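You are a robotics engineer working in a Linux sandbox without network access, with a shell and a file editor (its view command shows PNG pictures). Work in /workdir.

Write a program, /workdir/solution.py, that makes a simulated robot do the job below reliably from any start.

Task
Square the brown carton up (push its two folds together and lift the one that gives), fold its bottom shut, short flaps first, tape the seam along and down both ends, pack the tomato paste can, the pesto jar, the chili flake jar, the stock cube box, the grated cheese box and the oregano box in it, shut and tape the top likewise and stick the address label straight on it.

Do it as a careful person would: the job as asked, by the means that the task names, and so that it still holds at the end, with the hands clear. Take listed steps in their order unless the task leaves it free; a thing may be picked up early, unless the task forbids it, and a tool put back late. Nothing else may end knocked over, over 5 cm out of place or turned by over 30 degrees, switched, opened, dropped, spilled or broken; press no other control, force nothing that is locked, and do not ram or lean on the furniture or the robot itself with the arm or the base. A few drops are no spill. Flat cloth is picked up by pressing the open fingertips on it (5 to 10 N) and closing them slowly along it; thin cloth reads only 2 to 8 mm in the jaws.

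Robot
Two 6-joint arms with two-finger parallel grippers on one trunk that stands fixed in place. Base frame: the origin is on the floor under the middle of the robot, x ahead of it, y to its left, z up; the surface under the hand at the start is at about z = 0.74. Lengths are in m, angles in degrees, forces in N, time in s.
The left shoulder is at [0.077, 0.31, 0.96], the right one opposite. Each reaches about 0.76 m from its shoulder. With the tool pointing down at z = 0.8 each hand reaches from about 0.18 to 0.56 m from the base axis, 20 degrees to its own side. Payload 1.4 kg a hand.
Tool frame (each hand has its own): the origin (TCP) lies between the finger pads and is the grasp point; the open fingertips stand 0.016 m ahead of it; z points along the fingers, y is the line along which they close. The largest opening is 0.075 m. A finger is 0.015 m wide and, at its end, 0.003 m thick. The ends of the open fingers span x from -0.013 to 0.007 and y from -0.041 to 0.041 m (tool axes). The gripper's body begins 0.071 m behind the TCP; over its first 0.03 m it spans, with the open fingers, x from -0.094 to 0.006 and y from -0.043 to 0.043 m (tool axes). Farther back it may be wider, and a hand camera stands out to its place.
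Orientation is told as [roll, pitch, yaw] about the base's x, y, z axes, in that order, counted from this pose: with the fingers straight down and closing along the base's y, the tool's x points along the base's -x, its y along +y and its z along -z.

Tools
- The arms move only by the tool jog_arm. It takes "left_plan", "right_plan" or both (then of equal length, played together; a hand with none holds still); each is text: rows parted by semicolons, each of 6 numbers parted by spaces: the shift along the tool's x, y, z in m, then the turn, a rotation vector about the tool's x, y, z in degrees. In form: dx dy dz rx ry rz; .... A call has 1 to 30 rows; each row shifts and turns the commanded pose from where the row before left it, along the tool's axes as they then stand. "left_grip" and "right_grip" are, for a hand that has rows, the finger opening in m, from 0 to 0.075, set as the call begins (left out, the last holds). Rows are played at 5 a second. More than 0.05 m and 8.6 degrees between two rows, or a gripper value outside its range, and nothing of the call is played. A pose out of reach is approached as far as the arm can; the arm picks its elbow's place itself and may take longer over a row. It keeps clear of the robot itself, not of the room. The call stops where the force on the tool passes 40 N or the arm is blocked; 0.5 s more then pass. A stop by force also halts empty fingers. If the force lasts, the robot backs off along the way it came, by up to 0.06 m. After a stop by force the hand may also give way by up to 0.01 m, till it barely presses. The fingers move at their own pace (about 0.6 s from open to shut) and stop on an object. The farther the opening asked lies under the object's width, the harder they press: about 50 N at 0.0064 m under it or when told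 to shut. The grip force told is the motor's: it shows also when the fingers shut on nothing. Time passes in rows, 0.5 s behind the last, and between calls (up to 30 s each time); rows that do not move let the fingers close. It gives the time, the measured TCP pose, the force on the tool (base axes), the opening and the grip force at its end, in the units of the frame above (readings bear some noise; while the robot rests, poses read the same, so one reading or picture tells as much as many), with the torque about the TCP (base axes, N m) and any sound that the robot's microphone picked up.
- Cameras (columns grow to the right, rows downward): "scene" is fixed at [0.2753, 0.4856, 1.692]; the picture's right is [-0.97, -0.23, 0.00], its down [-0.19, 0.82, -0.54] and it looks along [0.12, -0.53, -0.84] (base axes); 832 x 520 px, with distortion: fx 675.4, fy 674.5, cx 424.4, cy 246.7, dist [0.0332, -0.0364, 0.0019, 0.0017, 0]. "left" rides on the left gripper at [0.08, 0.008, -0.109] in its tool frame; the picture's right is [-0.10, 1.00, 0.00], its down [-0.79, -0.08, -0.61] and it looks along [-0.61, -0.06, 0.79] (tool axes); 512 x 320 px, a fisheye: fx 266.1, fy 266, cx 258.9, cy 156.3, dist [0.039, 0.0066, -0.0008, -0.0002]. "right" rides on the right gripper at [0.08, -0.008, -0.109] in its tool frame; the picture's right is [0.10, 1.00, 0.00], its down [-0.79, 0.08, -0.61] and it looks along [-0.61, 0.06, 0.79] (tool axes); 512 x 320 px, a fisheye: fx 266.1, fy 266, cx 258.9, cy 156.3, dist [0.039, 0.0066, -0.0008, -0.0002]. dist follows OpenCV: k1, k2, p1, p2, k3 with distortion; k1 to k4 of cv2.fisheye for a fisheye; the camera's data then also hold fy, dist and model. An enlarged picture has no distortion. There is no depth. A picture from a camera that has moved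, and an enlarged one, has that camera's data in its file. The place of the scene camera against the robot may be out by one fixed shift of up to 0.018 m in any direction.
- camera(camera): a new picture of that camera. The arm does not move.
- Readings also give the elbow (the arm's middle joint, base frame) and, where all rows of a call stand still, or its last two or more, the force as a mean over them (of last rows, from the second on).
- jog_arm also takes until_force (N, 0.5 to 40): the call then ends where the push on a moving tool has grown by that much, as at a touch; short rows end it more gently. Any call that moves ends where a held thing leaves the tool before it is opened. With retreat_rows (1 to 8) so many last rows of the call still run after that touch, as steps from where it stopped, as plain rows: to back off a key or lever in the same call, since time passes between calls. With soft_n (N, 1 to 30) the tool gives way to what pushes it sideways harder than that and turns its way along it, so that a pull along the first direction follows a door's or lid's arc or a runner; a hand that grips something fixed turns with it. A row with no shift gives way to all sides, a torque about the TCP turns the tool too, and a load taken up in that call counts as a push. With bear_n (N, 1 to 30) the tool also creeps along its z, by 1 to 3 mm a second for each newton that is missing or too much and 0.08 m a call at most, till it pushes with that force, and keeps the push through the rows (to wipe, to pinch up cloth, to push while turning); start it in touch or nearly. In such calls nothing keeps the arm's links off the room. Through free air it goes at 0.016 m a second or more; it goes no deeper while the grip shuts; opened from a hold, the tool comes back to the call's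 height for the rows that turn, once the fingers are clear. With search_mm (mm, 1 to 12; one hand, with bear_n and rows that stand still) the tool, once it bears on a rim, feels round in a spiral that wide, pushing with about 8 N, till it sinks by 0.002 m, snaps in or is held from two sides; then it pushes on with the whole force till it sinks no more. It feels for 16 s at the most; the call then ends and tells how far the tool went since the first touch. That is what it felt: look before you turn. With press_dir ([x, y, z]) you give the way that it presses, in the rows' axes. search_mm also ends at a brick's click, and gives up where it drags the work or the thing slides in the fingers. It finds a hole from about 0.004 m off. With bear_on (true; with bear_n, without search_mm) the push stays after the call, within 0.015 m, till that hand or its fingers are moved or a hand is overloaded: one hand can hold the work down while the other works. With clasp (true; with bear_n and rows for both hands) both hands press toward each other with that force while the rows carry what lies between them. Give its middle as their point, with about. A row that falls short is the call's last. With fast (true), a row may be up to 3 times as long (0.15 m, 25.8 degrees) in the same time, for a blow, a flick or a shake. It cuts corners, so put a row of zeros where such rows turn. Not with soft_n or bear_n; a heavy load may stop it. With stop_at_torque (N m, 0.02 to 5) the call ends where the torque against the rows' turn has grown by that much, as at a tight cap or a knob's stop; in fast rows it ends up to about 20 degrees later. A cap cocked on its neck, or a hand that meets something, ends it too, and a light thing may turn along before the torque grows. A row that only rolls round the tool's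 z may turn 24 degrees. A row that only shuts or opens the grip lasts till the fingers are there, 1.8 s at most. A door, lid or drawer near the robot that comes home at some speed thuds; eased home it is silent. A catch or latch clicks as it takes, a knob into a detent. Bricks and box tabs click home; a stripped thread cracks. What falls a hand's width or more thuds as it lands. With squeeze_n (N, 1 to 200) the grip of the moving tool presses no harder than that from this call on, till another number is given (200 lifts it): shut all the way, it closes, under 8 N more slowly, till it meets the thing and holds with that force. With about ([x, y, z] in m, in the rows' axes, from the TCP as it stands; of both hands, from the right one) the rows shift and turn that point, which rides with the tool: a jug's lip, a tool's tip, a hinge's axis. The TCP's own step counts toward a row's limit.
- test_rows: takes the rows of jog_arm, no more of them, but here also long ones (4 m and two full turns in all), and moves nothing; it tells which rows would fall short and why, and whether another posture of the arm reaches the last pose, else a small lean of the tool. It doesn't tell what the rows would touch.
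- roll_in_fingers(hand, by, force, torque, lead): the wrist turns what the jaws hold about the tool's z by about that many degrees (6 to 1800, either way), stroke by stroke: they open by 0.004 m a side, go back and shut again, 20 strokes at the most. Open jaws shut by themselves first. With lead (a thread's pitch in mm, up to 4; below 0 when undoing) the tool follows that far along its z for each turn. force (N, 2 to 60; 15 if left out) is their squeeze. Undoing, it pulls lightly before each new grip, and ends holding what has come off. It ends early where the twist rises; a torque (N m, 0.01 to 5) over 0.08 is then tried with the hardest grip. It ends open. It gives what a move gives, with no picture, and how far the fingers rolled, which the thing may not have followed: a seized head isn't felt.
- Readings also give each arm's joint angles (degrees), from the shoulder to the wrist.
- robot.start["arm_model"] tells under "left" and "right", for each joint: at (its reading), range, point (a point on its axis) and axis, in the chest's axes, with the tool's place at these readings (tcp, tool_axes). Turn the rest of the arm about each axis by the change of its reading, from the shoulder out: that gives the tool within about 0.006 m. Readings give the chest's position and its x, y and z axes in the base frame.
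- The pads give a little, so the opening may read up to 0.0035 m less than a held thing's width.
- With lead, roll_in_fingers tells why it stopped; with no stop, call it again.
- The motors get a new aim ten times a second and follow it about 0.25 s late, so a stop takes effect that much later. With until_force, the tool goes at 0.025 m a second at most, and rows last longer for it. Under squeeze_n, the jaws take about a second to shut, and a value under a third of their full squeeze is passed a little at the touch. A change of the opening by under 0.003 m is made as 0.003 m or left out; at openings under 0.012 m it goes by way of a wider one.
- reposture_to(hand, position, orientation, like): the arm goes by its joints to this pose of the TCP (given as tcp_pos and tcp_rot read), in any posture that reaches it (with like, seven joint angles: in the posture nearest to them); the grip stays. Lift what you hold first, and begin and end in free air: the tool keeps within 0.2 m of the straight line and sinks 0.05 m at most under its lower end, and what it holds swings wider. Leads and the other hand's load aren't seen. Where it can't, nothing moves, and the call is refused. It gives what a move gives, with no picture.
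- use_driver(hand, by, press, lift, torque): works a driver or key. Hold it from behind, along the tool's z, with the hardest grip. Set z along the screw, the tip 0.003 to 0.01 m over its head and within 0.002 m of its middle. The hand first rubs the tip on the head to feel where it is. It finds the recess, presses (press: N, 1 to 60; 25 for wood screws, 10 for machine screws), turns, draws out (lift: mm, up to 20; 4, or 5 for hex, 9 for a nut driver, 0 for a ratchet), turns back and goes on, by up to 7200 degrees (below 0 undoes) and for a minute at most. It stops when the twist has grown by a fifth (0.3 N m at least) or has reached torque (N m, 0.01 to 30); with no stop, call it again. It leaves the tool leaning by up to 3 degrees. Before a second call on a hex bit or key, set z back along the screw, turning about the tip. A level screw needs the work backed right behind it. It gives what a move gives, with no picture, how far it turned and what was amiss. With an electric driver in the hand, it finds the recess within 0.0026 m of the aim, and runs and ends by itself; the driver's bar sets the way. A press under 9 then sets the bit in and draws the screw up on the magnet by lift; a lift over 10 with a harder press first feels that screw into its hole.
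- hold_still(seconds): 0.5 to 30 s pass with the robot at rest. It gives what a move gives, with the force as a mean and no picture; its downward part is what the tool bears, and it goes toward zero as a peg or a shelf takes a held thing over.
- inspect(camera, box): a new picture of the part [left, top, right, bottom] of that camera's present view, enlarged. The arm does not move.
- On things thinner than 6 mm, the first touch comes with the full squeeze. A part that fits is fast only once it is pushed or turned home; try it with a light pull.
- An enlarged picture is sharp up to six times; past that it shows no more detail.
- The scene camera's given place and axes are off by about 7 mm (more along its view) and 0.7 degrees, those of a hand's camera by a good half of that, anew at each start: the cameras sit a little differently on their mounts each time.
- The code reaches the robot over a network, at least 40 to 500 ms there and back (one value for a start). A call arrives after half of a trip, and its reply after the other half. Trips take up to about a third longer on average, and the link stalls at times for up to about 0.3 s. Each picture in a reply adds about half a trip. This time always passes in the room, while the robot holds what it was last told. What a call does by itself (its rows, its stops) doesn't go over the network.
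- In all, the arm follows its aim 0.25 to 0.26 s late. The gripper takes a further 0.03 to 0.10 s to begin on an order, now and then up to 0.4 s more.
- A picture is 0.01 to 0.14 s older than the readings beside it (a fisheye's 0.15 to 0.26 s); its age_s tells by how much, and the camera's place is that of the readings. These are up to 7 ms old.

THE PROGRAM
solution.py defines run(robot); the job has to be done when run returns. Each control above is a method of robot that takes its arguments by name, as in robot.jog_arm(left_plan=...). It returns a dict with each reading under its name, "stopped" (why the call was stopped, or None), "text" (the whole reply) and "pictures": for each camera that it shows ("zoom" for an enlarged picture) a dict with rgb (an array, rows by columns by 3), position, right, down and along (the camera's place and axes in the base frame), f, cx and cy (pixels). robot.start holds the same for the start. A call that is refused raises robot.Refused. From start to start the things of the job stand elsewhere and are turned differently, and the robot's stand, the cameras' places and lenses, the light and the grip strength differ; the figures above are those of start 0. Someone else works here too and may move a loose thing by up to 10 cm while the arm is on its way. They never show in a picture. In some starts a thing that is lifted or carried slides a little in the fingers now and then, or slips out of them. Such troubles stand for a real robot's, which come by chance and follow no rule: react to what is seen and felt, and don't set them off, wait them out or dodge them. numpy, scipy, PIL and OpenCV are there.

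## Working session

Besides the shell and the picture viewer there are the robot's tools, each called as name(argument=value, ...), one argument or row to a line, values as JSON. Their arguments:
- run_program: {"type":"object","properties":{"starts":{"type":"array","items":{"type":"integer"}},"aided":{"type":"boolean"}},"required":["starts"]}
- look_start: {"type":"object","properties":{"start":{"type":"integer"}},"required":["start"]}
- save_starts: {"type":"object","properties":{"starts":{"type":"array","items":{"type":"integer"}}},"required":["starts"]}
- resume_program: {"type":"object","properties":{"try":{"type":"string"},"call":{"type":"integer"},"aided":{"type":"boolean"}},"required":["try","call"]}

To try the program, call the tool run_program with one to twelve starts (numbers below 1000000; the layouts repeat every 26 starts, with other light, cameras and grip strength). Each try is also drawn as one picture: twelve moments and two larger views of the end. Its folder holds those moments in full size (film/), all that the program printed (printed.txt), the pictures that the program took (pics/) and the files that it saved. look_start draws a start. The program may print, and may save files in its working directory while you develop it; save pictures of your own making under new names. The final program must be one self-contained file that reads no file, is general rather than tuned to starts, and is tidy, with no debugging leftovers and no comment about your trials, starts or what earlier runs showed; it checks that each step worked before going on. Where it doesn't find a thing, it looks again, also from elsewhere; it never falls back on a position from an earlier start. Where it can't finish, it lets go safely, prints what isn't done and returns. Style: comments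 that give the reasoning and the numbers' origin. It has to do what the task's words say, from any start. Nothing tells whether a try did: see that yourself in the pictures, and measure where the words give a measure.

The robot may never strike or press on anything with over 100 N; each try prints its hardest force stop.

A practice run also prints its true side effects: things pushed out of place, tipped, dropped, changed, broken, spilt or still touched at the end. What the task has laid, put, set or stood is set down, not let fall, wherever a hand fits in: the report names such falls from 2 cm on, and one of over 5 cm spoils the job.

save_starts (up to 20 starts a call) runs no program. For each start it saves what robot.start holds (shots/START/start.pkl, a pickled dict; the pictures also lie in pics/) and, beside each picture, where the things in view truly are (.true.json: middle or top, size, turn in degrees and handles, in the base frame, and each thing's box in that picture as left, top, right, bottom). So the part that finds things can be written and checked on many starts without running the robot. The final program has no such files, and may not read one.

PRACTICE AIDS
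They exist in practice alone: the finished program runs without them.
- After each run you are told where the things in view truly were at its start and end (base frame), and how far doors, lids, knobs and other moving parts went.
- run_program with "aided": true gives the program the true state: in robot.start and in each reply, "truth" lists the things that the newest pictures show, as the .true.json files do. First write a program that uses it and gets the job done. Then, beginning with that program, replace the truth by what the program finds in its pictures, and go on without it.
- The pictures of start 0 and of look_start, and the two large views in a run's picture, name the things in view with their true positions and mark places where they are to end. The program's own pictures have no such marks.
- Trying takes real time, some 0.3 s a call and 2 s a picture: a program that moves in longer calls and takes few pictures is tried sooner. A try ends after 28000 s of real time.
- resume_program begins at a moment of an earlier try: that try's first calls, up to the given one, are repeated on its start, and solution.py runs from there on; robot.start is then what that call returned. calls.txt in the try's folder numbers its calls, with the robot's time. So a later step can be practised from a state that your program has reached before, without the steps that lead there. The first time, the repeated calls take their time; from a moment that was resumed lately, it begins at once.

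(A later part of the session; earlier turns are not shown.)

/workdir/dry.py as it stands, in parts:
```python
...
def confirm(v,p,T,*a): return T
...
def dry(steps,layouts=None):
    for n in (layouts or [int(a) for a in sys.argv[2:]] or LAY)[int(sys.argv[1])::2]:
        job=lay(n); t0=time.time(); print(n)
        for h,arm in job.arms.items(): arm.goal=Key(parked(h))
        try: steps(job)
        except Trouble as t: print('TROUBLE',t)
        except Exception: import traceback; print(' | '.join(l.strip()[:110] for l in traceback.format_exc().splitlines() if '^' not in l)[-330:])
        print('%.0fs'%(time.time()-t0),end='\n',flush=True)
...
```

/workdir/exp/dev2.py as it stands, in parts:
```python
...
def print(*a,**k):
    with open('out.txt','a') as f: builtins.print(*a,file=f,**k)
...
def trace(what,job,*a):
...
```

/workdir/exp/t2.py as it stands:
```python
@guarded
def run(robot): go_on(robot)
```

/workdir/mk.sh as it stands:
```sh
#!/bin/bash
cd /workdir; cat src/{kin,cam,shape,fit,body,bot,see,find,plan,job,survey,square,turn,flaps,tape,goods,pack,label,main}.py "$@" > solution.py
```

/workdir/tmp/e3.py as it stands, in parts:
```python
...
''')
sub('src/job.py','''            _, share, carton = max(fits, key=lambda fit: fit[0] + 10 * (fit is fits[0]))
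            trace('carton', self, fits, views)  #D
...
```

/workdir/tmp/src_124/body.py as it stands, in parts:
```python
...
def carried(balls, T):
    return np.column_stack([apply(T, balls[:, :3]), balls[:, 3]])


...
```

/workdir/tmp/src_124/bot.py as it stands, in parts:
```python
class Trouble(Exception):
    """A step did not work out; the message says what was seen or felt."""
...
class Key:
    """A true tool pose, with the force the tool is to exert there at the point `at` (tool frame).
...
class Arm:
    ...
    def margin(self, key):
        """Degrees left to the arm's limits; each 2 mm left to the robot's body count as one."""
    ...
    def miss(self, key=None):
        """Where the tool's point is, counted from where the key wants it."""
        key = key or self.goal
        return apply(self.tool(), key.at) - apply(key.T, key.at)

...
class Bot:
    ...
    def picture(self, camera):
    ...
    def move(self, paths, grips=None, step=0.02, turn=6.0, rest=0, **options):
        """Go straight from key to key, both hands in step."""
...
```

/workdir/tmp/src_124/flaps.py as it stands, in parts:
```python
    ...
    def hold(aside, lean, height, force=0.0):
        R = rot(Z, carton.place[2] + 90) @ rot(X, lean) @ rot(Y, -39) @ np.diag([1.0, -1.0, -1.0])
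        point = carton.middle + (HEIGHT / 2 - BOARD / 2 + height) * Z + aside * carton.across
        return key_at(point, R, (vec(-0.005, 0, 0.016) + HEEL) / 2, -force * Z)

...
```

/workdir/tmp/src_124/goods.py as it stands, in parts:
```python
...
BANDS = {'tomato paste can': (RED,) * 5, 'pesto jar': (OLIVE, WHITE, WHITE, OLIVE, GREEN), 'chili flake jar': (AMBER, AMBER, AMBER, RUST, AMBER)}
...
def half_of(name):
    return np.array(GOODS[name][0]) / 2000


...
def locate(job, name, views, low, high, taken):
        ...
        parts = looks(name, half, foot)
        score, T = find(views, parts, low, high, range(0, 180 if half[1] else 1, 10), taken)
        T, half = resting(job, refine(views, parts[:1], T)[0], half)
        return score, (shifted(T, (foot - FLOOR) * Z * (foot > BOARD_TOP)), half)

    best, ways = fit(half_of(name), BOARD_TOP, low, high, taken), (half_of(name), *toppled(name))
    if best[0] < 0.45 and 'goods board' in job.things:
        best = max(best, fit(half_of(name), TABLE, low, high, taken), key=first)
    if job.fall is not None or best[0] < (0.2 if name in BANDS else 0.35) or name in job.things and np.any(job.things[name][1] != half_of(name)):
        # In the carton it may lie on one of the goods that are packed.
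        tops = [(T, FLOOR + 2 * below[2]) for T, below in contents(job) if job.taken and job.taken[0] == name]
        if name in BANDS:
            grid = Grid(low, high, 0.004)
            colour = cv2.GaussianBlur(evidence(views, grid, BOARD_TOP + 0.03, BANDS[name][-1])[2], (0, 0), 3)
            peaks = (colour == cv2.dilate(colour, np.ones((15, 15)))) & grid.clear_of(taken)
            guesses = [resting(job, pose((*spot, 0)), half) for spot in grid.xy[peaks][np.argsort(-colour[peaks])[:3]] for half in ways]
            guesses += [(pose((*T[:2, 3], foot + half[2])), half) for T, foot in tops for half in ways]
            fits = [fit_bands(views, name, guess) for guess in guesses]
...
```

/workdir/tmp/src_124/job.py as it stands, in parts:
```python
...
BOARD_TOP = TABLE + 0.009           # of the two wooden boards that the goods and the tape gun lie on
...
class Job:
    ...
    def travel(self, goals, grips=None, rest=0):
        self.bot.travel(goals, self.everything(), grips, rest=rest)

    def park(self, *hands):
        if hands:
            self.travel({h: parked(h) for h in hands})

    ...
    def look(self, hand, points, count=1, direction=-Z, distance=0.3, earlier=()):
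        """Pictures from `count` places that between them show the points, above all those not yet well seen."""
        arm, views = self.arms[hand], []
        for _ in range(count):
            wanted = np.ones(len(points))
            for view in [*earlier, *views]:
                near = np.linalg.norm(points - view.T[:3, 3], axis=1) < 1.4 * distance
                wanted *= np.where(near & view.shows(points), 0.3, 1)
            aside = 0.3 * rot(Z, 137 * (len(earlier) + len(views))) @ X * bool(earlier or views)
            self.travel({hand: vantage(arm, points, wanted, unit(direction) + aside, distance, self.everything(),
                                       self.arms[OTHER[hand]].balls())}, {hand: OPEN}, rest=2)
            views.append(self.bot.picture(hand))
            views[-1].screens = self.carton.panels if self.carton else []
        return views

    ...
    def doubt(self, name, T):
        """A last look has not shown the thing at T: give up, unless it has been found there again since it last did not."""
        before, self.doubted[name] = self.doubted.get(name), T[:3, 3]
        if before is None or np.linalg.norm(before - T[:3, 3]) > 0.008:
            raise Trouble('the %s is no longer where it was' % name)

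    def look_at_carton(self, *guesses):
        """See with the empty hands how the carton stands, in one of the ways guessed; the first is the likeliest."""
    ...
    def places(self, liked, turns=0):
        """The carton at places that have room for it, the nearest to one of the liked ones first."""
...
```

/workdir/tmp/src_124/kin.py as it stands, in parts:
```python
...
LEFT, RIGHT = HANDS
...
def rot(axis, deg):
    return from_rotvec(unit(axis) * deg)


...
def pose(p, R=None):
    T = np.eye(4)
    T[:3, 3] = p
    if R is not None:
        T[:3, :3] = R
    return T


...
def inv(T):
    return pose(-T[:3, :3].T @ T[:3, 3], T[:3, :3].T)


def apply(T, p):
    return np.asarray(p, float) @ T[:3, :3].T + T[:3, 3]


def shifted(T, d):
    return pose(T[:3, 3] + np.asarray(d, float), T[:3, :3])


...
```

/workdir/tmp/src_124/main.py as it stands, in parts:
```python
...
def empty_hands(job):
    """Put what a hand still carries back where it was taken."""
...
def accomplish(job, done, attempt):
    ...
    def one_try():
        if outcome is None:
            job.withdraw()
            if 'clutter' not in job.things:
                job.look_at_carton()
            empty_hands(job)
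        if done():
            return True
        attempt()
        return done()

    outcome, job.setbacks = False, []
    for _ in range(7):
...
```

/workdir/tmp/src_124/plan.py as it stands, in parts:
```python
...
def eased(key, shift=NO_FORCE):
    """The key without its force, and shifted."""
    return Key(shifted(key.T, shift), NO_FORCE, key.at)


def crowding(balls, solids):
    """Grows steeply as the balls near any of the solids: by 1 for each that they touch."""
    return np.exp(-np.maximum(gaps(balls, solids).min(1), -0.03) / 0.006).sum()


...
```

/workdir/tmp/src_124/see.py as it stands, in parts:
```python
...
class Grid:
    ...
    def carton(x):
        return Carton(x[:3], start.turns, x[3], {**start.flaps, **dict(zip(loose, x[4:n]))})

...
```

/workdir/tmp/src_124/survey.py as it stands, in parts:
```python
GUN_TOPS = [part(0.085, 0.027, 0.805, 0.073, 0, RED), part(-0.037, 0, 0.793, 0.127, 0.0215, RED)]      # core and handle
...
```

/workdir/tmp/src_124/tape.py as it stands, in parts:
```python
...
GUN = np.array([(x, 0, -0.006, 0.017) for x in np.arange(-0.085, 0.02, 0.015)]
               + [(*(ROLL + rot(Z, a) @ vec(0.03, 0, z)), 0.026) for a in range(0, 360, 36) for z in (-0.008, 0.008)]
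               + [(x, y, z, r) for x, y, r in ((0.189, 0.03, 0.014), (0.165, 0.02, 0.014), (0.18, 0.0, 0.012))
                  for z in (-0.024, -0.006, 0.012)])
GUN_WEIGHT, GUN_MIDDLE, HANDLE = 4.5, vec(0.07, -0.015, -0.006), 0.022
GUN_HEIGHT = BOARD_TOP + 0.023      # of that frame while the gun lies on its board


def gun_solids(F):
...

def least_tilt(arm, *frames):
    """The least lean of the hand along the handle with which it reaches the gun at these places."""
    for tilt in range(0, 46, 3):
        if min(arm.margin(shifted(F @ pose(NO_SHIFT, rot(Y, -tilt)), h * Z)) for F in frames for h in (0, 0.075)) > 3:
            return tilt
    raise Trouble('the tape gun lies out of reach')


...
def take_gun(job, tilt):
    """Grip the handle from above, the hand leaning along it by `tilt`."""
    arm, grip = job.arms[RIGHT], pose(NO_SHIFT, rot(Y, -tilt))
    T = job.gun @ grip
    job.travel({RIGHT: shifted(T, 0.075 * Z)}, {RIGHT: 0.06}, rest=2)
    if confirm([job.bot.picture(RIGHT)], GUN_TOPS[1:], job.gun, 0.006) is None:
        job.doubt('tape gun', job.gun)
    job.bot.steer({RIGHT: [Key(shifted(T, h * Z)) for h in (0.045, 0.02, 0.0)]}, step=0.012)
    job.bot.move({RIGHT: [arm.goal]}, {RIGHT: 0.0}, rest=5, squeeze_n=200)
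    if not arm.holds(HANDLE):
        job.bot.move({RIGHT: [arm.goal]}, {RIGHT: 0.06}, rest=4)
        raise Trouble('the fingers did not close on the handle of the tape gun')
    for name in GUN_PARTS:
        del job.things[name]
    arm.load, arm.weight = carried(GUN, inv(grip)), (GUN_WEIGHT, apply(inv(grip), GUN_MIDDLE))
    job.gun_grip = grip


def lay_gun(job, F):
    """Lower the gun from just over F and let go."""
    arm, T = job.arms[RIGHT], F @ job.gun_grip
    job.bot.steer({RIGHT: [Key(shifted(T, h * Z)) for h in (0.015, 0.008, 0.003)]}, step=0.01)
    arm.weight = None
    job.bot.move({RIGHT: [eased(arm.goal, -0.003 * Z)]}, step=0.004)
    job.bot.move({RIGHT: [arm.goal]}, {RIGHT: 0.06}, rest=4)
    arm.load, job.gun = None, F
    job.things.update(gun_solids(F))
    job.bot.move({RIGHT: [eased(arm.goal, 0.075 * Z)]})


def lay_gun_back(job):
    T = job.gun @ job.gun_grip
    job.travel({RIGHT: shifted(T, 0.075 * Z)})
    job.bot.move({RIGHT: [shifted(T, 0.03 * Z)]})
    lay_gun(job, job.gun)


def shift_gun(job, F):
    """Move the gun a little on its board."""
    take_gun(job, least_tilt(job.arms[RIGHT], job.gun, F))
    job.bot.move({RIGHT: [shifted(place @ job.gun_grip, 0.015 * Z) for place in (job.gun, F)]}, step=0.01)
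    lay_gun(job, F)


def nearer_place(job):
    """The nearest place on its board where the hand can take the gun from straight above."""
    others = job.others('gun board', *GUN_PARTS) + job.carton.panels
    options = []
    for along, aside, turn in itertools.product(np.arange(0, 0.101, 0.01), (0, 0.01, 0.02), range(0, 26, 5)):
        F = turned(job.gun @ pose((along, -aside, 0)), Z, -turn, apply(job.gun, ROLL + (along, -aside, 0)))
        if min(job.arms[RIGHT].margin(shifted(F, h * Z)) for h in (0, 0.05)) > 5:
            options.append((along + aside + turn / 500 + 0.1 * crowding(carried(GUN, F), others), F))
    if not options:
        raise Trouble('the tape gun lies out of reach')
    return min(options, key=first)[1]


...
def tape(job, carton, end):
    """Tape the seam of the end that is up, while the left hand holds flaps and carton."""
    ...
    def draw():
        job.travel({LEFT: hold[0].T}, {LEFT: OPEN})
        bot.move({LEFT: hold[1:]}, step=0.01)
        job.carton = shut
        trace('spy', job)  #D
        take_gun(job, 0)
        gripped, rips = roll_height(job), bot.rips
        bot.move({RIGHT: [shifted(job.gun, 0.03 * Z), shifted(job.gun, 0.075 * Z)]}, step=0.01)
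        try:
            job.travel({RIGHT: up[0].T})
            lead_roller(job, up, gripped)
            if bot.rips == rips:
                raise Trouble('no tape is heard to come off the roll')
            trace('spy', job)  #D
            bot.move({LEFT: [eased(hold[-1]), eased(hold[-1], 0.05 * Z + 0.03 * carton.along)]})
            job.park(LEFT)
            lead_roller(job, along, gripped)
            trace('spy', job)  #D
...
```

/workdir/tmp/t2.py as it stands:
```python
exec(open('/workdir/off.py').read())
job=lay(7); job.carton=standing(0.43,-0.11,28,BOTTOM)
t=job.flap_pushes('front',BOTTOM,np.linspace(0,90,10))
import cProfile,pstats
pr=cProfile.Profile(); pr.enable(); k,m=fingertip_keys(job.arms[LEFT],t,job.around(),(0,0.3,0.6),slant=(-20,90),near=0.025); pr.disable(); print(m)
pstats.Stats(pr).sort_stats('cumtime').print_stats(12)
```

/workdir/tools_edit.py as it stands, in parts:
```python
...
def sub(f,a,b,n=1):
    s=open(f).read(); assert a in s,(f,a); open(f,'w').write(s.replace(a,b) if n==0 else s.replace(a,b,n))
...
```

```bash
cd /workdir && cat > tmp/e1.py <<'EOF'
from tools_edit import *
sub('src/main.py', """            if 'clutter' not in job.things:
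                job.look_at_carton()
            empty_hands(job)
        if done():
            return True
        attempt()
        return done()
""", """            if 'clutter' not in job.things:
                job.look_at_carton()
        empty_hands(job)
        if done():
            return True
        attempt()
        empty_hands(job)
        return done()
""")
sub('src/job.py', """        arm, views = self.arms[hand], []
        for _ in range(count):
""", """        arm, views = self.arms[hand], []
        if count and arm.weight:
            raise Trouble('the %s hand is not free to look' % hand)
        for _ in range(count):
""")
sub('src/tape.py', """def least_tilt(arm, *frames):
    \"\"\"The least lean of the hand along the handle with which it reaches the gun at these places.\"\"\"
    for tilt in range(0, 46, 3):
        if min(arm.margin(shifted(F @ pose(NO_SHIFT, rot(Y, -tilt)), h * Z)) for F in frames for h in (0, 0.075)) > 3:
            return tilt
""", """def gun_margin(arm, F, tilt=0):
    \"\"\"The joints' room for coming down on the gun at F with that lean along its handle, and for lifting it.\"\"\"
    grip = pose(NO_SHIFT, rot(Y, -tilt))
    return min(arm.margin(Key(shifted(F @ grip, h * Z), weight * Z, apply(inv(grip), GUN_MIDDLE)))
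               for h, weight in ((0, 0), (OVER_GUN, 0), (0, GUN_WEIGHT), (GUN_LIFT, GUN_WEIGHT)))


def least_tilt(arm, *frames):
    \"\"\"The least lean with which the hand reaches the gun at these places.\"\"\"
    for tilt in range(0, 46, 3):
        if min(gun_margin(arm, F, tilt) for F in frames) > 3:
            return tilt
""")
sub('src/tape.py', """GUN_HEIGHT = BOARD_TOP + 0.023      # of that frame while the gun lies on its board
""", """GUN_HEIGHT = BOARD_TOP + 0.023      # of that frame while the gun lies on its board
OVER_GUN, GUN_LIFT = 0.075, 0.045   # how far the empty hand rises to be clear of the gun, and the gun to be clear of its board
""")
sub('src/tape.py', "job.travel({RIGHT: shifted(T, 0.075 * Z)}, {RIGHT: 0.06}, rest=2)", "job.travel({RIGHT: shifted(T, OVER_GUN * Z)}, {RIGHT: 0.06}, rest=2)")
sub('src/tape.py', "    job.bot.move({RIGHT: [eased(arm.goal, 0.075 * Z)]})\n", "    job.bot.move({RIGHT: [eased(arm.goal, 0.03 * Z), shifted(T, OVER_GUN * Z)]})\n")
sub('src/tape.py', "    job.travel({RIGHT: shifted(T, 0.075 * Z)})\n", "    job.travel({RIGHT: shifted(T, GUN_LIFT * Z)})\n")
sub('src/tape.py', "bot.move({RIGHT: [shifted(job.gun, 0.03 * Z), shifted(job.gun, 0.075 * Z)]}, step=0.01)", "bot.move({RIGHT: [shifted(job.gun, GUN_LIFT * Z)]}, step=0.01)")
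sub('src/tape.py', """        if min(job.arms[RIGHT].margin(shifted(F, h * Z)) for h in (0, 0.05)) > 5:
            options.append((along + aside + turn / 500 + 0.1 * crowding(carried(GUN, F), others), F))
""", """        margin = gun_margin(job.arms[RIGHT], F)
        if margin > 3:
            options.append((along + aside + turn / 500 + 0.1 * crowding(carried(GUN, F), others) + 0.02 * max(5.5 - margin, 0), F))
""")
sub('src/tape.py', """        bot.move({LEFT: hold[1:]}, step=0.01)
        job.carton = shut
""", """        bot.move({LEFT: hold[1:]}, step=0.01)
        # Stiff flaps need more than was reckoned, and the roller cannot climb onto them while they stand up.
        for harder in (Key(hold[-1].T, share * hold[-1].force, hold[-1].at) for share in (1.25, 1.5)):
            trace('note', job, 'hold', 1000 * left.miss())  #D
            if left.miss()[2] > 0.01 and left.margin(harder) > 0.8:
                bot.move({LEFT: [harder]})
        job.carton = shut
""")
sub('src/goods.py', """    if job.fall is not None or best[0] < (0.2 if name in BANDS else 0.35) or name in job.things and np.any(job.things[name][1] != half_of(name)):
""", """    upset = job.fall is not None or name in job.things and (job.setbacks or np.any(job.things[name][1] != half_of(name)))
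    if upset or best[0] < (0.2 if name in BANDS else 0.35):
""")
EOF
export PYTHONPATH=$PYTHONPATH:/workdir; python3 tmp/e1.py; cat src/plan.py | sed -n 1,115p; cat src/find.py
```

```text
class Touch:
    """One moment of a fingertip's push: where, which way, the force, and how the things stand then."""

    def __init__(self, point, push, force, boxes, turn=np.eye(3)):
        self.point, self.push, self.force = np.asarray(point, float), unit(push), np.asarray(force, float)
        self.boxes, self.turn, self.avoid = boxes, turn, None


TIP_CORNERS = vec([0.007, 0.003, 0.016], [0.007, -0.003, 0.016], [-0.005, 0.003, 0.016], [-0.005, -0.003, 0.016])
# The corners of the rail plate, the back of the motor and the camera.
OUTERMOST = np.array([(x, y, -0.067, 0.013) for x in (-0.083, -0.005) for y in (-0.03, 0.03)] + [PALM[34], PALM[-1]])


def key_at(point, R, at, force=NO_FORCE, firm=NO_FORCE):
    return Key(pose(point - R @ at, R), force, at, firm)


def fingertip_keys(arm, touches, obstacles, follow=(0.0,), slant=(0, 90), near=0.012, firm=NO_FORCE):
    """Keys for the shut fingertips along the touches, and how good they are (1 is ample, under 0 fails).

    The hand may turn by a share (one of `follow`) of what the touched thing turns.  Of all orientations
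    the one is taken that keeps farthest from joint limits, obstacles and the rest of the touched thing.
    """
    probes = [touches[i] for i in sorted(set(np.rint(np.linspace(0, len(touches) - 1, 6)).astype(int)))]
    turns = {(t, share): from_rotvec(share * rotvec(t.turn)) for t in touches for share in follow}

    def keys(R, share, some):
        frames = [turns[t, share] @ R for t in some]
        at = TIP_CORNERS[np.argmax(TIP_CORNERS @ sum(F.T @ t.push for F, t in zip(frames, some)))]
        return [key_at(t.point, F, at, t.force, firm) for F, t in zip(frames, some)]

    def posture(T, touch):
        angle = np.degrees(np.arccos(np.minimum(T[..., :3, 2] @ touch.push, 1)))
        return np.min([joint_margin(inverse(arm.hand, T)) / 14, 1 + (angle - slant[0]) / 10, 1 + (slant[1] - angle) / 20], 0)

    def fit(balls, touch):
        """The hand has to fit in a cone that stands on the contact, with a fifth of the distance to spare."""
        away = np.linalg.norm(balls[:, :3] - touch.point, axis=1)
        spare = np.where(away > near, distances(balls, touch.boxes) / np.minimum(away + 1e-9, 0.1) / 0.2, 2)
        return np.minimum(spare, (distances(balls, obstacles) - 0.004) / 0.02)

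    def merit(R, share, floor):
        worst = 2.0
        for key, touch in zip(keys(R, share, probes), probes):
            balls = arm.balls(key.T, 0.0)
            worst = min(worst, posture(key.T, touch), fit(balls[len(LINKS):], touch).min(),
                        clearance(balls[:len(LINKS)], touch.boxes + obstacles) / 0.03,
                        2.0 if touch.avoid is None else (apart(balls, touch.avoid) - 0.012) / 0.02)
            if worst <= floor:
                return worst
            worst = min(worst, arm.margin(key) / 10)
            if touch in (touches[0], touches[-1]):
                worst = min(worst, arm.margin(eased(key, -0.02 * touch.push)) / 5)      # on the way there and back
        return worst

    # All orientations are first sifted at once by the joints and by the hand's outermost points.
    pool = ORIENTATIONS[ORIENTATIONS[:, :, 2] @ probes[len(probes) // 2].push > 0.1]
    shares = np.arange(len(pool)) % len(follow)
    bound = np.full(len(pool), 2.0)
    for touch in probes:
        live = np.nonzero(bound > -0.5)[0]
        R = np.array([turns[touch, share] for share in follow])[shares[live]] @ pool[live]
        T = poses(touch.point - R @ TIP, R)
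        bound[live] = np.minimum(bound[live], posture(T, touch))
        T, live = T[bound[live] > -0.5], live[bound[live] > -0.5]
        places = (OUTERMOST[:, :3] @ T[:, :3, :3].transpose(0, 2, 1) + T[:, None, :3, 3]).reshape(-1, 3)
        balls = np.column_stack([places, np.tile(OUTERMOST[:, 3], len(live))])
        bound[live] = np.minimum(bound[live], fit(balls, touch).reshape(-1, len(OUTERMOST)).min(1))
    best = (-1.0, pool[0], follow[0])
    for i in np.argsort(-bound)[:400]:
        if bound[i] > best[0]:
            best = max(best, (merit(pool[i], follow[shares[i]], best[0]), pool[i], follow[shares[i]]), key=first)
    for spread in np.linspace(9, 1.5, 70 if best[0] > -0.6 else 0):
        R = from_rotvec(CHANCE.normal(size=3) * spread) @ best[1]
        best = max(best, (merit(R, best[2], best[0]), R, best[2]), key=first)
    return keys(*best[1:], touches), best[0]


def eased(key, shift=NO_FORCE):
    """The key without its force, and shifted."""
    return Key(shifted(key.T, shift), NO_FORCE, key.at)


def crowding(balls, solids):
    """Grows steeply as the balls near any of the solids: by 1 for each that they touch."""
    return np.exp(-np.maximum(gaps(balls, solids).min(1), -0.03) / 0.006).sum()


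def strain(arm, T):
    """Likewise for the joint limits."""
    return 2 * math.exp(-max(arm.margin(T), -30) / 4)


def least(cost, limits):
    """The step within the limits (either way) that costs least."""
    limits = np.asarray(limits, float)
    return limits * minimize(lambda u: math.log(cost(u * limits) + 0.01 * (1 + u @ u)), np.zeros(len(limits)), method='L-BFGS-B',
                             bounds=[(-1, 1)] * len(limits), options={'maxiter': 6, 'maxls': 4, 'ftol': 0.003, 'eps': 0.02}).x


def way_up(arm, T, gap, load, solids, rise, slant=0.0):
    """Poses from T upward, 0.02 m apart, each swerving and turning a little to where there is most room.

    With a slant of 1 the way leads back along the fingers.
    """
    way, drift = [T], -0.02 * slant * T[:2, 2] / max(-T[2, 2], 0.7)
    while way[-1][2, 3] < T[2, 3] + rise:
        def step(x):
            return pose(way[-1][:3, 3] + (*(x[:2] + drift), 0.02), from_rotvec(x[2:]) @ way[-1][:3, :3])

        way.append(step(least(lambda x: crowding(arm_balls(arm.hand, step(x), gap, load), solids) + strain(arm, step(x)),
                              (0.01, 0.01, 6, 6, 6))))
    return way


# Colours as the cameras show them: log red / green, log blue / green and log green, then the spread of each.
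RED, WHITE, DARK, WOOD = (1.15, -0.27, 4, 0.35, 0.3, 1), (0.08, -0.1, 5.4, 0.13, 0.15, 0.4), (0.1, -0.05, 4.1, 0.15, 0.15, 0.5), \
    (0.27, -0.47, 5.05, 0.1, 0.18, 0.5)
YELLOW, GREEN, ORANGE, BLUE = (0.15, -1.2, 5.4, 0.15, 0.55, 0.4), (-0.34, -0.55, 4.7, 0.2, 0.25, 0.6), \
    (0.46, -1.15, 5.05, 0.16, 0.4, 0.4), (-0.1, 0.45, 4.3, 0.2, 0.3, 0.9)
OLIVE, RUST, AMBER = (-0.15, -0.75, 4.7, 0.15, 0.3, 0.4), (0.82, -0.95, 4.45, 0.15, 0.3, 0.4), (0.52, -1.35, 4.9, 0.15, 0.4, 0.5)
METAL, CLOTH = (0.18, -0.2, 5.2, 0.2, 0.25, 0.6), (-0.6, 0.15, 4.8, 0.25, 0.2, 0.8)


def likeness(rgb, colour):
    r, g, b = np.moveaxis(np.log(rgb + 8), -1, 0)
    return np.exp(-0.5 * (((np.stack([r - g, b - g, g], -1) - colour[:3]) / colour[3:]) ** 2).sum(-1))


def fittest(scores, guess, spread, count, wider=1):
    """Search by chance round a guess, ever more narrowly round the eight best: the best score and where it is."""
    tries = guess + CHANCE.normal(size=(count, len(guess))) * spread * wider
    for share in (0.3, 0.15, 0.07, 0.03):
        best = tries[np.argsort(-scores(tries))[:8]]
        tries = np.vstack([best, np.repeat(best, 25, 0) + share * CHANCE.normal(size=(200, len(guess))) * spread])
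    return max(zip(scores(tries), tries), key=first)


def part(x, y, top, length, width, colour=None):
    """A flat top in its thing's frame; with no width a disc, with no length a mere edge."""
    return (pose((x, y, top)), vec(length, width, 0) / 2), colour


def evidence(views, grid, height, colour):
    """What the views agree on at that height: edges (their direction as a doubled angle) and that colour."""
    maps, weights = 0.0, 0.0
    for view in views:
        rgb, visible = grid.lay(view, height)
        gx, gy = (cv2.Sobel(np.log(rgb + 8), -1, a, b, scale=0.125) for a, b in ((0, 1), (1, 0)))
        xx, xy, yy = (gx * gx).sum(2), (gx * gy).sum(2), (gy * gy).sum(2)
        strength = xx + yy + 0.05 ** 2
        away = np.linalg.norm(grid.xy - view.T[:2, 3], axis=2) ** 2 + (view.T[2, 3] - height) ** 2
        weight = cv2.erode(visible.astype(np.uint8), None) * (view.T[2, 3] - height) / away ** 2
        maps = maps + weight * np.array([(xx - yy) / strength, 2 * xy / strength, likeness(rgb, colour) if colour else 0 * xx])
        weights = weights + weight
    return (maps / (weights + 1.0)).astype(np.float32)


def find(views, parts, low, high, angles=(0,), taken=(), cell=0.002):
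    """Score (edges times colour, 1 at best) and pose of a thing whose origin lies between low and high."""
    size = max(np.linalg.norm(T[:2, 3]) + np.linalg.norm(half) for (T, half), _ in parts) + 2 * cell
    grid, n = Grid(np.subtract(low, size), np.add(high, size), cell), int(size / cell)
    maps = [evidence(views, grid, T[2, 3], colour) for (T, _), colour in parts]
    allowed = np.all((grid.xy >= low) & (grid.xy <= high), -1) & grid.clear_of(taken)
    best = (-np.inf, None)
    for angle in angles:
        score = 0.0
        for ((T, half), colour), layers in zip(parts, maps):
            points, out = ring(half, cell / 2)
            cells = np.rint((points + T[:3, 3]) @ rot(Z, angle)[:2].T / cell).astype(int) + n
            doubled = 2 * (np.arctan2(out[:, 1], out[:, 0]) + math.radians(angle))
            kernels = np.zeros((3, 2 * n + 1, 2 * n + 1), np.float32)
            for kernel, values in zip(kernels, (np.cos(doubled), np.sin(doubled))):
                np.add.at(kernel, tuple(cells.T), values / len(cells))
            cv2.fillConvexPoly(kernels[2], cv2.convexHull(cells[:, ::-1].astype(np.int32)), 1)
            kernels[2] /= kernels[2].sum()
            cosines, sines, filled = (cv2.filter2D(m, -1, k) for m, k in zip(layers, kernels))
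            score = score + (cosines + sines) * (np.sqrt(np.abs(filled)) if colour else 1) / len(parts)
        i = np.unravel_index(np.argmax(np.where(allowed, score, -np.inf)), allowed.shape)
        best = max(best, (score[i], pose((*grid.xy[i], 0), rot(Z, angle))), key=first)
    return best


def refine(views, parts, T):
    """The pose fitted to the tops' edges (its z is how much higher they lie), and the share of edges found."""
    def moved(x):
        return pose(T[:3, 3] + x[:3], rot(Z, x[3]) @ T[:3, :3])

    x, hits, counts = fit_outline(views, lambda x: ([(moved(x) @ F, half) for (F, half), _ in parts], [v.T for v in views]),
                               np.zeros(4), (0.004, 0.004, 0.003, 4), (4, 3), any_edge, rims)
    return moved(x), max(hits / counts)


def confirm(views, parts, T, reach, turns=(0,)):
    """The pose within `reach` of T at which the views show the parts; None if they do not, or better farther off."""
    (score, found), (rival, _) = (find(views, parts, T[:2, 3] - r, T[:2, 3] + r, yaw_of(T) + np.array(turns)) for r in (reach, 0.035))
    trace('glance', None, '%d' % (100 * rival), score, found[:3, 3] - T[:3, 3])  #D
    return shifted(found, T[2, 3] * Z) if score > max(0.22, 0.85 * rival) else None
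```

```bash
cd /workdir && python3 - <<'EOF'
import sys; sys.path.insert(0,'/workdir')
from tools_edit import *
sub('src/goods.py', """    upset = job.fall is not None or name in job.things and (job.setbacks or np.any(job.things[name][1] != half_of(name)))
    if upset or best[0] < (0.2 if name in BANDS else 0.35):
""", """    upset = job.fall is not None or name in job.things and np.any(job.things[name][1] != half_of(name))
    if upset or best[0] < (0.2 if name in BANDS else 0.35) + 0.2 * bool(job.setbacks and job.carton.turns == 3):
""")
EOF
ls runs | tail -12; grep -n -B6 -A6 "tape gun is no longer" runs/124_start176/out.txt runs/124_start158/out.txt | cut -c1-190 | sed 's/runs.124_start//' | head -60; sed -n 1,82p src/survey.py
```

```text
124_start156
124_start157
124_start158
124_start159
124_start160
124_start161
124_start164
124_start176
124_start179
124_start181
125_start179
126_start159
176/out.txt-116-== 16 fold the long top flaps: call 641 t 1178 cpu 99
176/out.txt-117-[tape 66]645 tape (0.426,-0.105,16.6) -2.62
176/out.txt-118-645 slide (0.502,-0.12,6) 0.95
176/out.txt-119-650 felt {-1.22e-05 -0.00378}
176/out.txt-120-661 LOOK86 118,118,118 k3 499,-117,4 sh88 90,90,90,90/54,90,51,90 
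176/out.txt-121-661 tape (0.499,-0.117,3.63) 0.95
176/out.txt:122:[glance 78 13 d-5,-5]Backing off: the tape gun is no longer where it was
176/out.txt-123-675 LOOK84 124,124,68 k3 500,-115,4 sh88 90,90,90,90/55,87,52,88 
176/out.txt-124-[tape 67]679 tape (0.5,-0.115,3.86) 0.95
176/out.txt-125-[glance 74 11 d-5,-3][glance gun 2 d0,0]   STOP 702 stopped in row 2 (right hand): the arm was blocked; the commanded pose
176/out.txt-126-     r 2 rows; aims -4,-11,147,-61,83,7 -3,-10,147,-62,84,7 -2,-10,148,-62,85,7 read -2,-10,0,147,-57,85,8 tcp 488,-294,1077 F -1,-1,-2 from -4,-11,147,-61,83,7
176/out.txt-127-Backing off: stopped in row 2 (right hand): the arm was blocked; the commanded pose is now the measured one
176/out.txt-128-<713 snap>724 LOOK81 69,69,-16 k3 501,-116,3 sh87 90,90,90,90/90,90,90,90 
--
158/out.txt-144-== 16 fold the long top flaps: call 781 t 1559 cpu 128
158/out.txt-145-[tape 66][glance 70 71 d1,1][tape 72]803 tape (0.423,-0.0746,19.6) -2.65
158/out.txt-146-803 slide (0.53,-0.09,18) 1
158/out.txt-147-807 felt {0.00113 -0.00399}
158/out.txt-148-818 LOOK93 138,138,138 k3 529,-88,17 sh90 90,90,90,90/53,89,51,91 
158/out.txt-149-818 tape (0.529,-0.0881,17.1) 1
158/out.txt:150:[glance 75 15 d1,-3]Backing off: the tape gun is no longer where it was
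158/out.txt-151-831 LOOK84 140,140,50 k3 529,-88,17 sh90 90,90,90,90/53,88,53,90 
158/out.txt-152-[tape 60][glance 68 70 d1,-1][tape 73]853 tape (0.529,-0.0881,17) 1
158/out.txt-153-[glance 73 57 d5,5][glance gun 4 d0,0][glance gun 0 d0,0][glance gun 0 d0,0][glance gun 0 d0,0]<924 snap>935 LOOK75 52,52,1 k3 530,-89,17 sh90 90,90,90,90/90,90
158/out.txt-154-937 tape end 1 (0.951)
158/out.txt-155-940 tape end 1 (0.337)
158/out.txt-156-== 17 tape the top: call 941 t 1843 cpu 138


GUN_TOPS = [part(0.085, 0.027, 0.805, 0.073, 0, RED), part(-0.037, 0, 0.793, 0.127, 0.0215, RED)]      # core and handle
LABEL_TOPS = [part(0, 0, 0.815, 0.114, 0.076, WHITE), part(0.03, 0, 0.815, 0.106, 0.114, DARK)]        # label and feeder


def calibrate_arms(job):
    """Look at the flat carton from six postures of each arm, and fit the arms' errors to its outline."""
    bot = job.bot
    job.travel({h: arm.goal.T for h, arm in job.arms.items()}, {h: OPEN for h in HANDS})
    job.park(*HANDS)
    views = [bot.picture(camera) for camera in ('scene', *HANDS)]
    for attempt in range(3):
        try:
            if attempt:
                views = []
                for hand in HANDS:
                    views += job.look(hand, area((0.3, -0.35), (0.6, 0.2), TABLE), 1 + attempt, distance=0.4)
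                    job.park(hand)
            middle, views = Carton(find_flat_carton(views)).middle, []
            for hand, arm in job.arms.items():
                frames = [T for T in lookouts(arm, middle, -Z, (0.27, 0.4), 40 + 5 * attempt)[attempt::3]
                          if is_free(arm, T, job.around(), job.arms[OTHER[hand]].balls())]
                for T in spread_out(hand, frames, 6):
                    job.travel({hand: T}, rest=2)
                    views.append(bot.picture(hand))
                job.park(hand)
            job.carton = Carton(calibrate(bot, views, find_flat_carton(views)))
            return views
        except Trouble as trouble:
            print('Looking again:', trouble)
    raise Trouble('the flat carton cannot be made out')


def find_gun(job, views, low=(0.2, -0.8), high=(0.62, -0.3)):
    """It lies on its side at the right, its handle to the outside."""
    T = job.seek(RIGHT, 'tape gun', views, GUN_TOPS, low, high, range(40, 141, 5), enough=0.4)
    job.gun = refine(views, GUN_TOPS, T)[0] @ pose(NO_SHIFT, np.diag([1.0, -1.0, -1.0]))
    job.gun[2, 3] = GUN_HEIGHT
    job.things.update(gun_solids(job.gun))


def find_label(job, views, low=(0.4, -0.7), high=(0.78, -0.1)):
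    """Its free edge points roughly at the robot."""
    T = job.seek(RIGHT, 'label', views, LABEL_TOPS, low, high, range(-60, 61, 5))
    T = refine(views, LABEL_TOPS, T)[0]
    job.label = T @ pose((-LABEL_LENGTH / 2, 0, LABEL_HEIGHT - T[2, 3]))
    job.things['feeder'] = job.label @ pose((0.082, 0, -0.0375)), vec(0.06, 0.059, 0.0375)
    job.things['label'] = job.label @ pose((0.015, 0, 0)), vec(0.015, LABEL_WIDTH / 2, 0.002)


def find_board(job, hand, name, views, size, middle, reach, angles):
    T = job.seek(hand, name, views, [part(0, 0, BOARD_TOP, *size, WOOD)], middle - reach, middle + reach, angles, enough=0.2)
    job.things[name] = shifted(T, (TABLE + BOARD_TOP) / 2 * Z), vec(*size, BOARD_TOP - TABLE) / 2


def survey(job):
    """Calibrate the arms and find all that matters on the table."""
    earlier = calibrate_arms(job)
    views = {}
    for hand, low, high in ((RIGHT, (0.25, -0.72), (0.7, -0.25)), (LEFT, (0.28, 0.08), (0.72, 0.48))):
        views[hand] = [v for v in earlier if v.hand == hand]
        views[hand] += job.look(hand, area(low, high, TABLE + 0.05), 4, distance=0.33)
        job.park(hand)
    both = views[LEFT] + views[RIGHT]
    # The table's edge runs across in front of the robot, and the card leans back from its foot 0.5 m behind that.
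    job.table_edge = job.seek(LEFT, 'edge of the table', both, [part(0, 0, TABLE, 0, 0.9)], (0.15, -0.12), (0.42, -0.08))[0, 3]
    foot = job.seek(LEFT, 'instruction card', both, [part(0, 0, TABLE + 0.002, 0, 0.42)],
                    (job.table_edge + 0.42, -0.3), (job.table_edge + 0.57, 0.2), range(-20, 21, 2), enough=0.45)
    job.things['card'] = foot @ pose(TABLE * Z, rot(Y, 25)) @ pose((0.02, 0, 0.15)), vec(0.02, 0.22, 0.15)
    job.park(LEFT)
    find_gun(job, views[RIGHT])
    find_label(job, views[RIGHT])
    find_board(job, RIGHT, 'gun board', views[RIGHT], (0.33, 0.15), apply(job.gun, (0.05, -0.016, 0))[:2], 0.11,
               yaw_of(job.gun) + np.arange(-32, 33, 4))
    T, half = job.things['gun board']
    job.things['wall'] = wall_at(min(-0.66, apply(T, half * CORNERS)[:, 1].min() - 0.05))
    job.park(RIGHT)
    find_goods(job, views[LEFT], (0.25, 0.0), (0.75, 0.55))
    find_board(job, LEFT, 'goods board', views[LEFT], (0.29, 0.2), np.mean([job.things[n][0][:2, 3] for n in GOODS], 0), 0.05,
               range(-32, 33, 4))
    del job.things['clutter']
```

```bash
cd /workdir && python3 - <<'EOF'
import sys; sys.path.insert(0,'/workdir')
from tools_edit import *
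sub('src/tape.py', """    if confirm([job.bot.picture(RIGHT)], GUN_TOPS[1:], job.gun, 0.006) is None:
        job.doubt('tape gun', job.gun)
""", """    seen = confirm([job.bot.picture(RIGHT)], GUN_TOPS[1:], job.gun, 0.011)
    if seen is None:
        job.doubt('tape gun', job.gun)
    else:
        # Across the handle this look is as good as the earlier ones; along it, it is not.
        T = shifted(T, job.gun[:3, 1] * (job.gun[:3, 1] @ (seen - job.gun)[:3, 3]) / 2)
""")
sub('src/tape.py', """        bot.move({RIGHT: [shifted(job.gun, GUN_LIFT * Z)]}, step=0.01)""", """        bot.move({RIGHT: [shifted(job.gun, GUN_LIFT * Z)]}, step=0.01)""")
EOF
cat tmp/q4.py; cat par2.sh; grep -n "def through" -A22 dry.py
```

```text
exec(open('/workdir/dry.py').read())
def trace(what,job,*a):
    if what=='note' and a[0]=='slide': print('S%.1f'%a[2])
    elif what=='note' and len(a)==3 and isinstance(a[2],float) and np.shape(a[1])==(3,) and a[2]>0 and a[0]!='pack_next': print('%s%.1f'%(a[0][:2],a[2]))
dry(lambda job:through(job,1,99))
#!/bin/bash
export OMP_NUM_THREADS=1; cd /workdir; f=$1; shift
python3 $f 0 "$@" > tmp/a.txt 2>&1 & python3 $f 1 "$@" > tmp/b.txt 2>&1; wait; cat tmp/a.txt tmp/b.txt | sort -n -s -k1,1
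43:def through(job,a=1,b=99):
44-    job.bot.robot.Refused=KeyError; del_=job.things.pop('clutter',None)
45-    for i,(name,done,attempt) in list(enumerate(stages(job)))[a:b+1]:
46-        if not accomplish(job,done,attempt): print('GAVE UP',name); return
47-def dry(steps,layouts=None):
48-    for n in (layouts or [int(a) for a in sys.argv[2:]] or LAY)[int(sys.argv[1])::2]:
49-        job=lay(n); t0=time.time(); print(n)
50-        for h,arm in job.arms.items(): arm.goal=Key(parked(h))
51-        try: steps(job)
52-        except Trouble as t: print('TROUBLE',t)
53-        except Exception: import traceback; print(' | '.join(l.strip()[:110] for l in traceback.format_exc().splitlines() if '^' not in l)[-330:])
54-        print('%.0fs'%(time.time()-t0),end='\n',flush=True)
55-import pickle,glob,types
56-class _U(pickle.Unpickler):
57-    def persistent_load(self,p): return globals()[p[2:]]
58-def ck(run,stage):
59-    for f in glob.glob('/workdir/runs/%s/ck_*.pkl'%run):
60-        job=_U(open(f,'rb')).load()
61-        if job.stage==stage:
62-            job.bot.rips=0; job.bot.robot=types.SimpleNamespace(Refused=KeyError); job.__dict__.setdefault('doubted',{}); job.__dict__.setdefault('setbacks',[]); job.__dict__.setdefault('taken',None); job.__dict__.setdefault('fall',None); job.packed={n:(F if isinstance(F,tuple) else (F,half_of(n))) for n,F in job.packed.items()}; return job
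63-from PIL import Image
64-def pics(run):
65-    d=glob.glob('/workdir/runs/%s*'%run)[0]; fs=[f for f in sorted(glob.glob(d+'/pics/*.png'),key=lambda f:int(os.path.basename(f).split('_')[0])) if not os.path.basename(f).startswith('000')]
```

```bash
cd /workdir && ./mk.sh exp/dev2.py exp/t2.py && cat > tmp/q7.py <<'EOF'
exec(open('/workdir/dry.py').read())
def steps(job):
    job.things.pop('clutter',None)
    arm=job.arms[RIGHT]
    t=least_tilt(arm,job.gun); print('m%.1f t%d'%(gun_margin(arm,job.gun),t))
    if t:
        home=job.gun; F=nearer_place(job); print('d%.0f m%.1f'%(1000*np.linalg.norm((F-home)[:3,3]),gun_margin(arm,F)))
        shift_gun(job,F); take_gun(job,0); job.bot.move({RIGHT:[shifted(job.gun,GUN_LIFT*Z)]},step=0.01); job.park(RIGHT); lay_gun_back(job); job.park(RIGHT); shift_gun(job,home); job.park(RIGHT)
    else:
        take_gun(job,0); job.bot.move({RIGHT:[shifted(job.gun,GUN_LIFT*Z)]},step=0.01); job.park(RIGHT); lay_gun_back(job); job.park(RIGHT)
dry(steps)
EOF
export PYTHONPATH=$PYTHONPATH:/workdir; time ./par2.sh tmp/q7.py | tr '\n' ';'
```

```text
0 m0.0 t3 d20 m6.1 0s;1 m-29.3 t15 d42 m6.5 0s;2 m-45.7 t24 d69 m6.4 0s;3 m30.3 t0 0s;4 m28.6 t0 0s;5 m-5.8 t6 d20 m6.0 0s;6 m30.6 t0 0s;7 m-28.7 t15 d51 m6.1 0s;8 m-27.4 t15 d45 m5.2 0s;9 m31.4 t0 0s;10 m33.1 t0 0s;11 m1.5 t3 d10 m5.2 0s;12 m29.5 t0 0s;13 m14.6 t0 0s;14 m28.7 t0 0s;15 m16.9 t0 0s;16 m-10.7 t6 d23 m5.5 0s;17 m11.4 t0 0s;18 m30.4 t0 0s;19 m20.1 t0 0s;20 m-8.0 t6 d20 m5.6 0s;21 m27.1 t0 0s;22 m14.3 t0 0s;24 m35.3 t0 0s;
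real	0m3.553s
user	0m6.333s
sys	0m0.308s
```

```bash
cd /workdir && python3 - <<'EOF'
import sys; sys.path.insert(0,'/workdir')
from tools_edit import *
sub('src/tape.py', "for F in frames) > 3:", "for F in frames) > 5:")
sub('src/tape.py', "        if margin > 3:\n", "        if margin > 5:\n")
sub('src/tape.py', "0.02 * max(5.5 - margin, 0), F))", "0.006 * max(11 - margin, 0), F))")
EOF
./mk.sh exp/dev2.py exp/t2.py; export PYTHONPATH=$PYTHONPATH:/workdir; ./par2.sh tmp/q7.py | grep -v t0 | tr '\n' ';'
```

```text
0 m0.0 t6 d22 m9.9 0s;1 m-29.3 t15 d47 m10.9 0s;2 m-45.7 t24 d75 m10.4 0s;5 m-5.8 t6 d30 m9.8 0s;7 m-28.7 t15 d51 m11.2 0s;8 m-27.4 t15 d50 m11.7 0s;11 m1.5 t3 d23 m13.2 0s;16 m-10.7 t9 d43 m11.3 0s;20 m-8.0 t6 d30 m9.6 0s;
```

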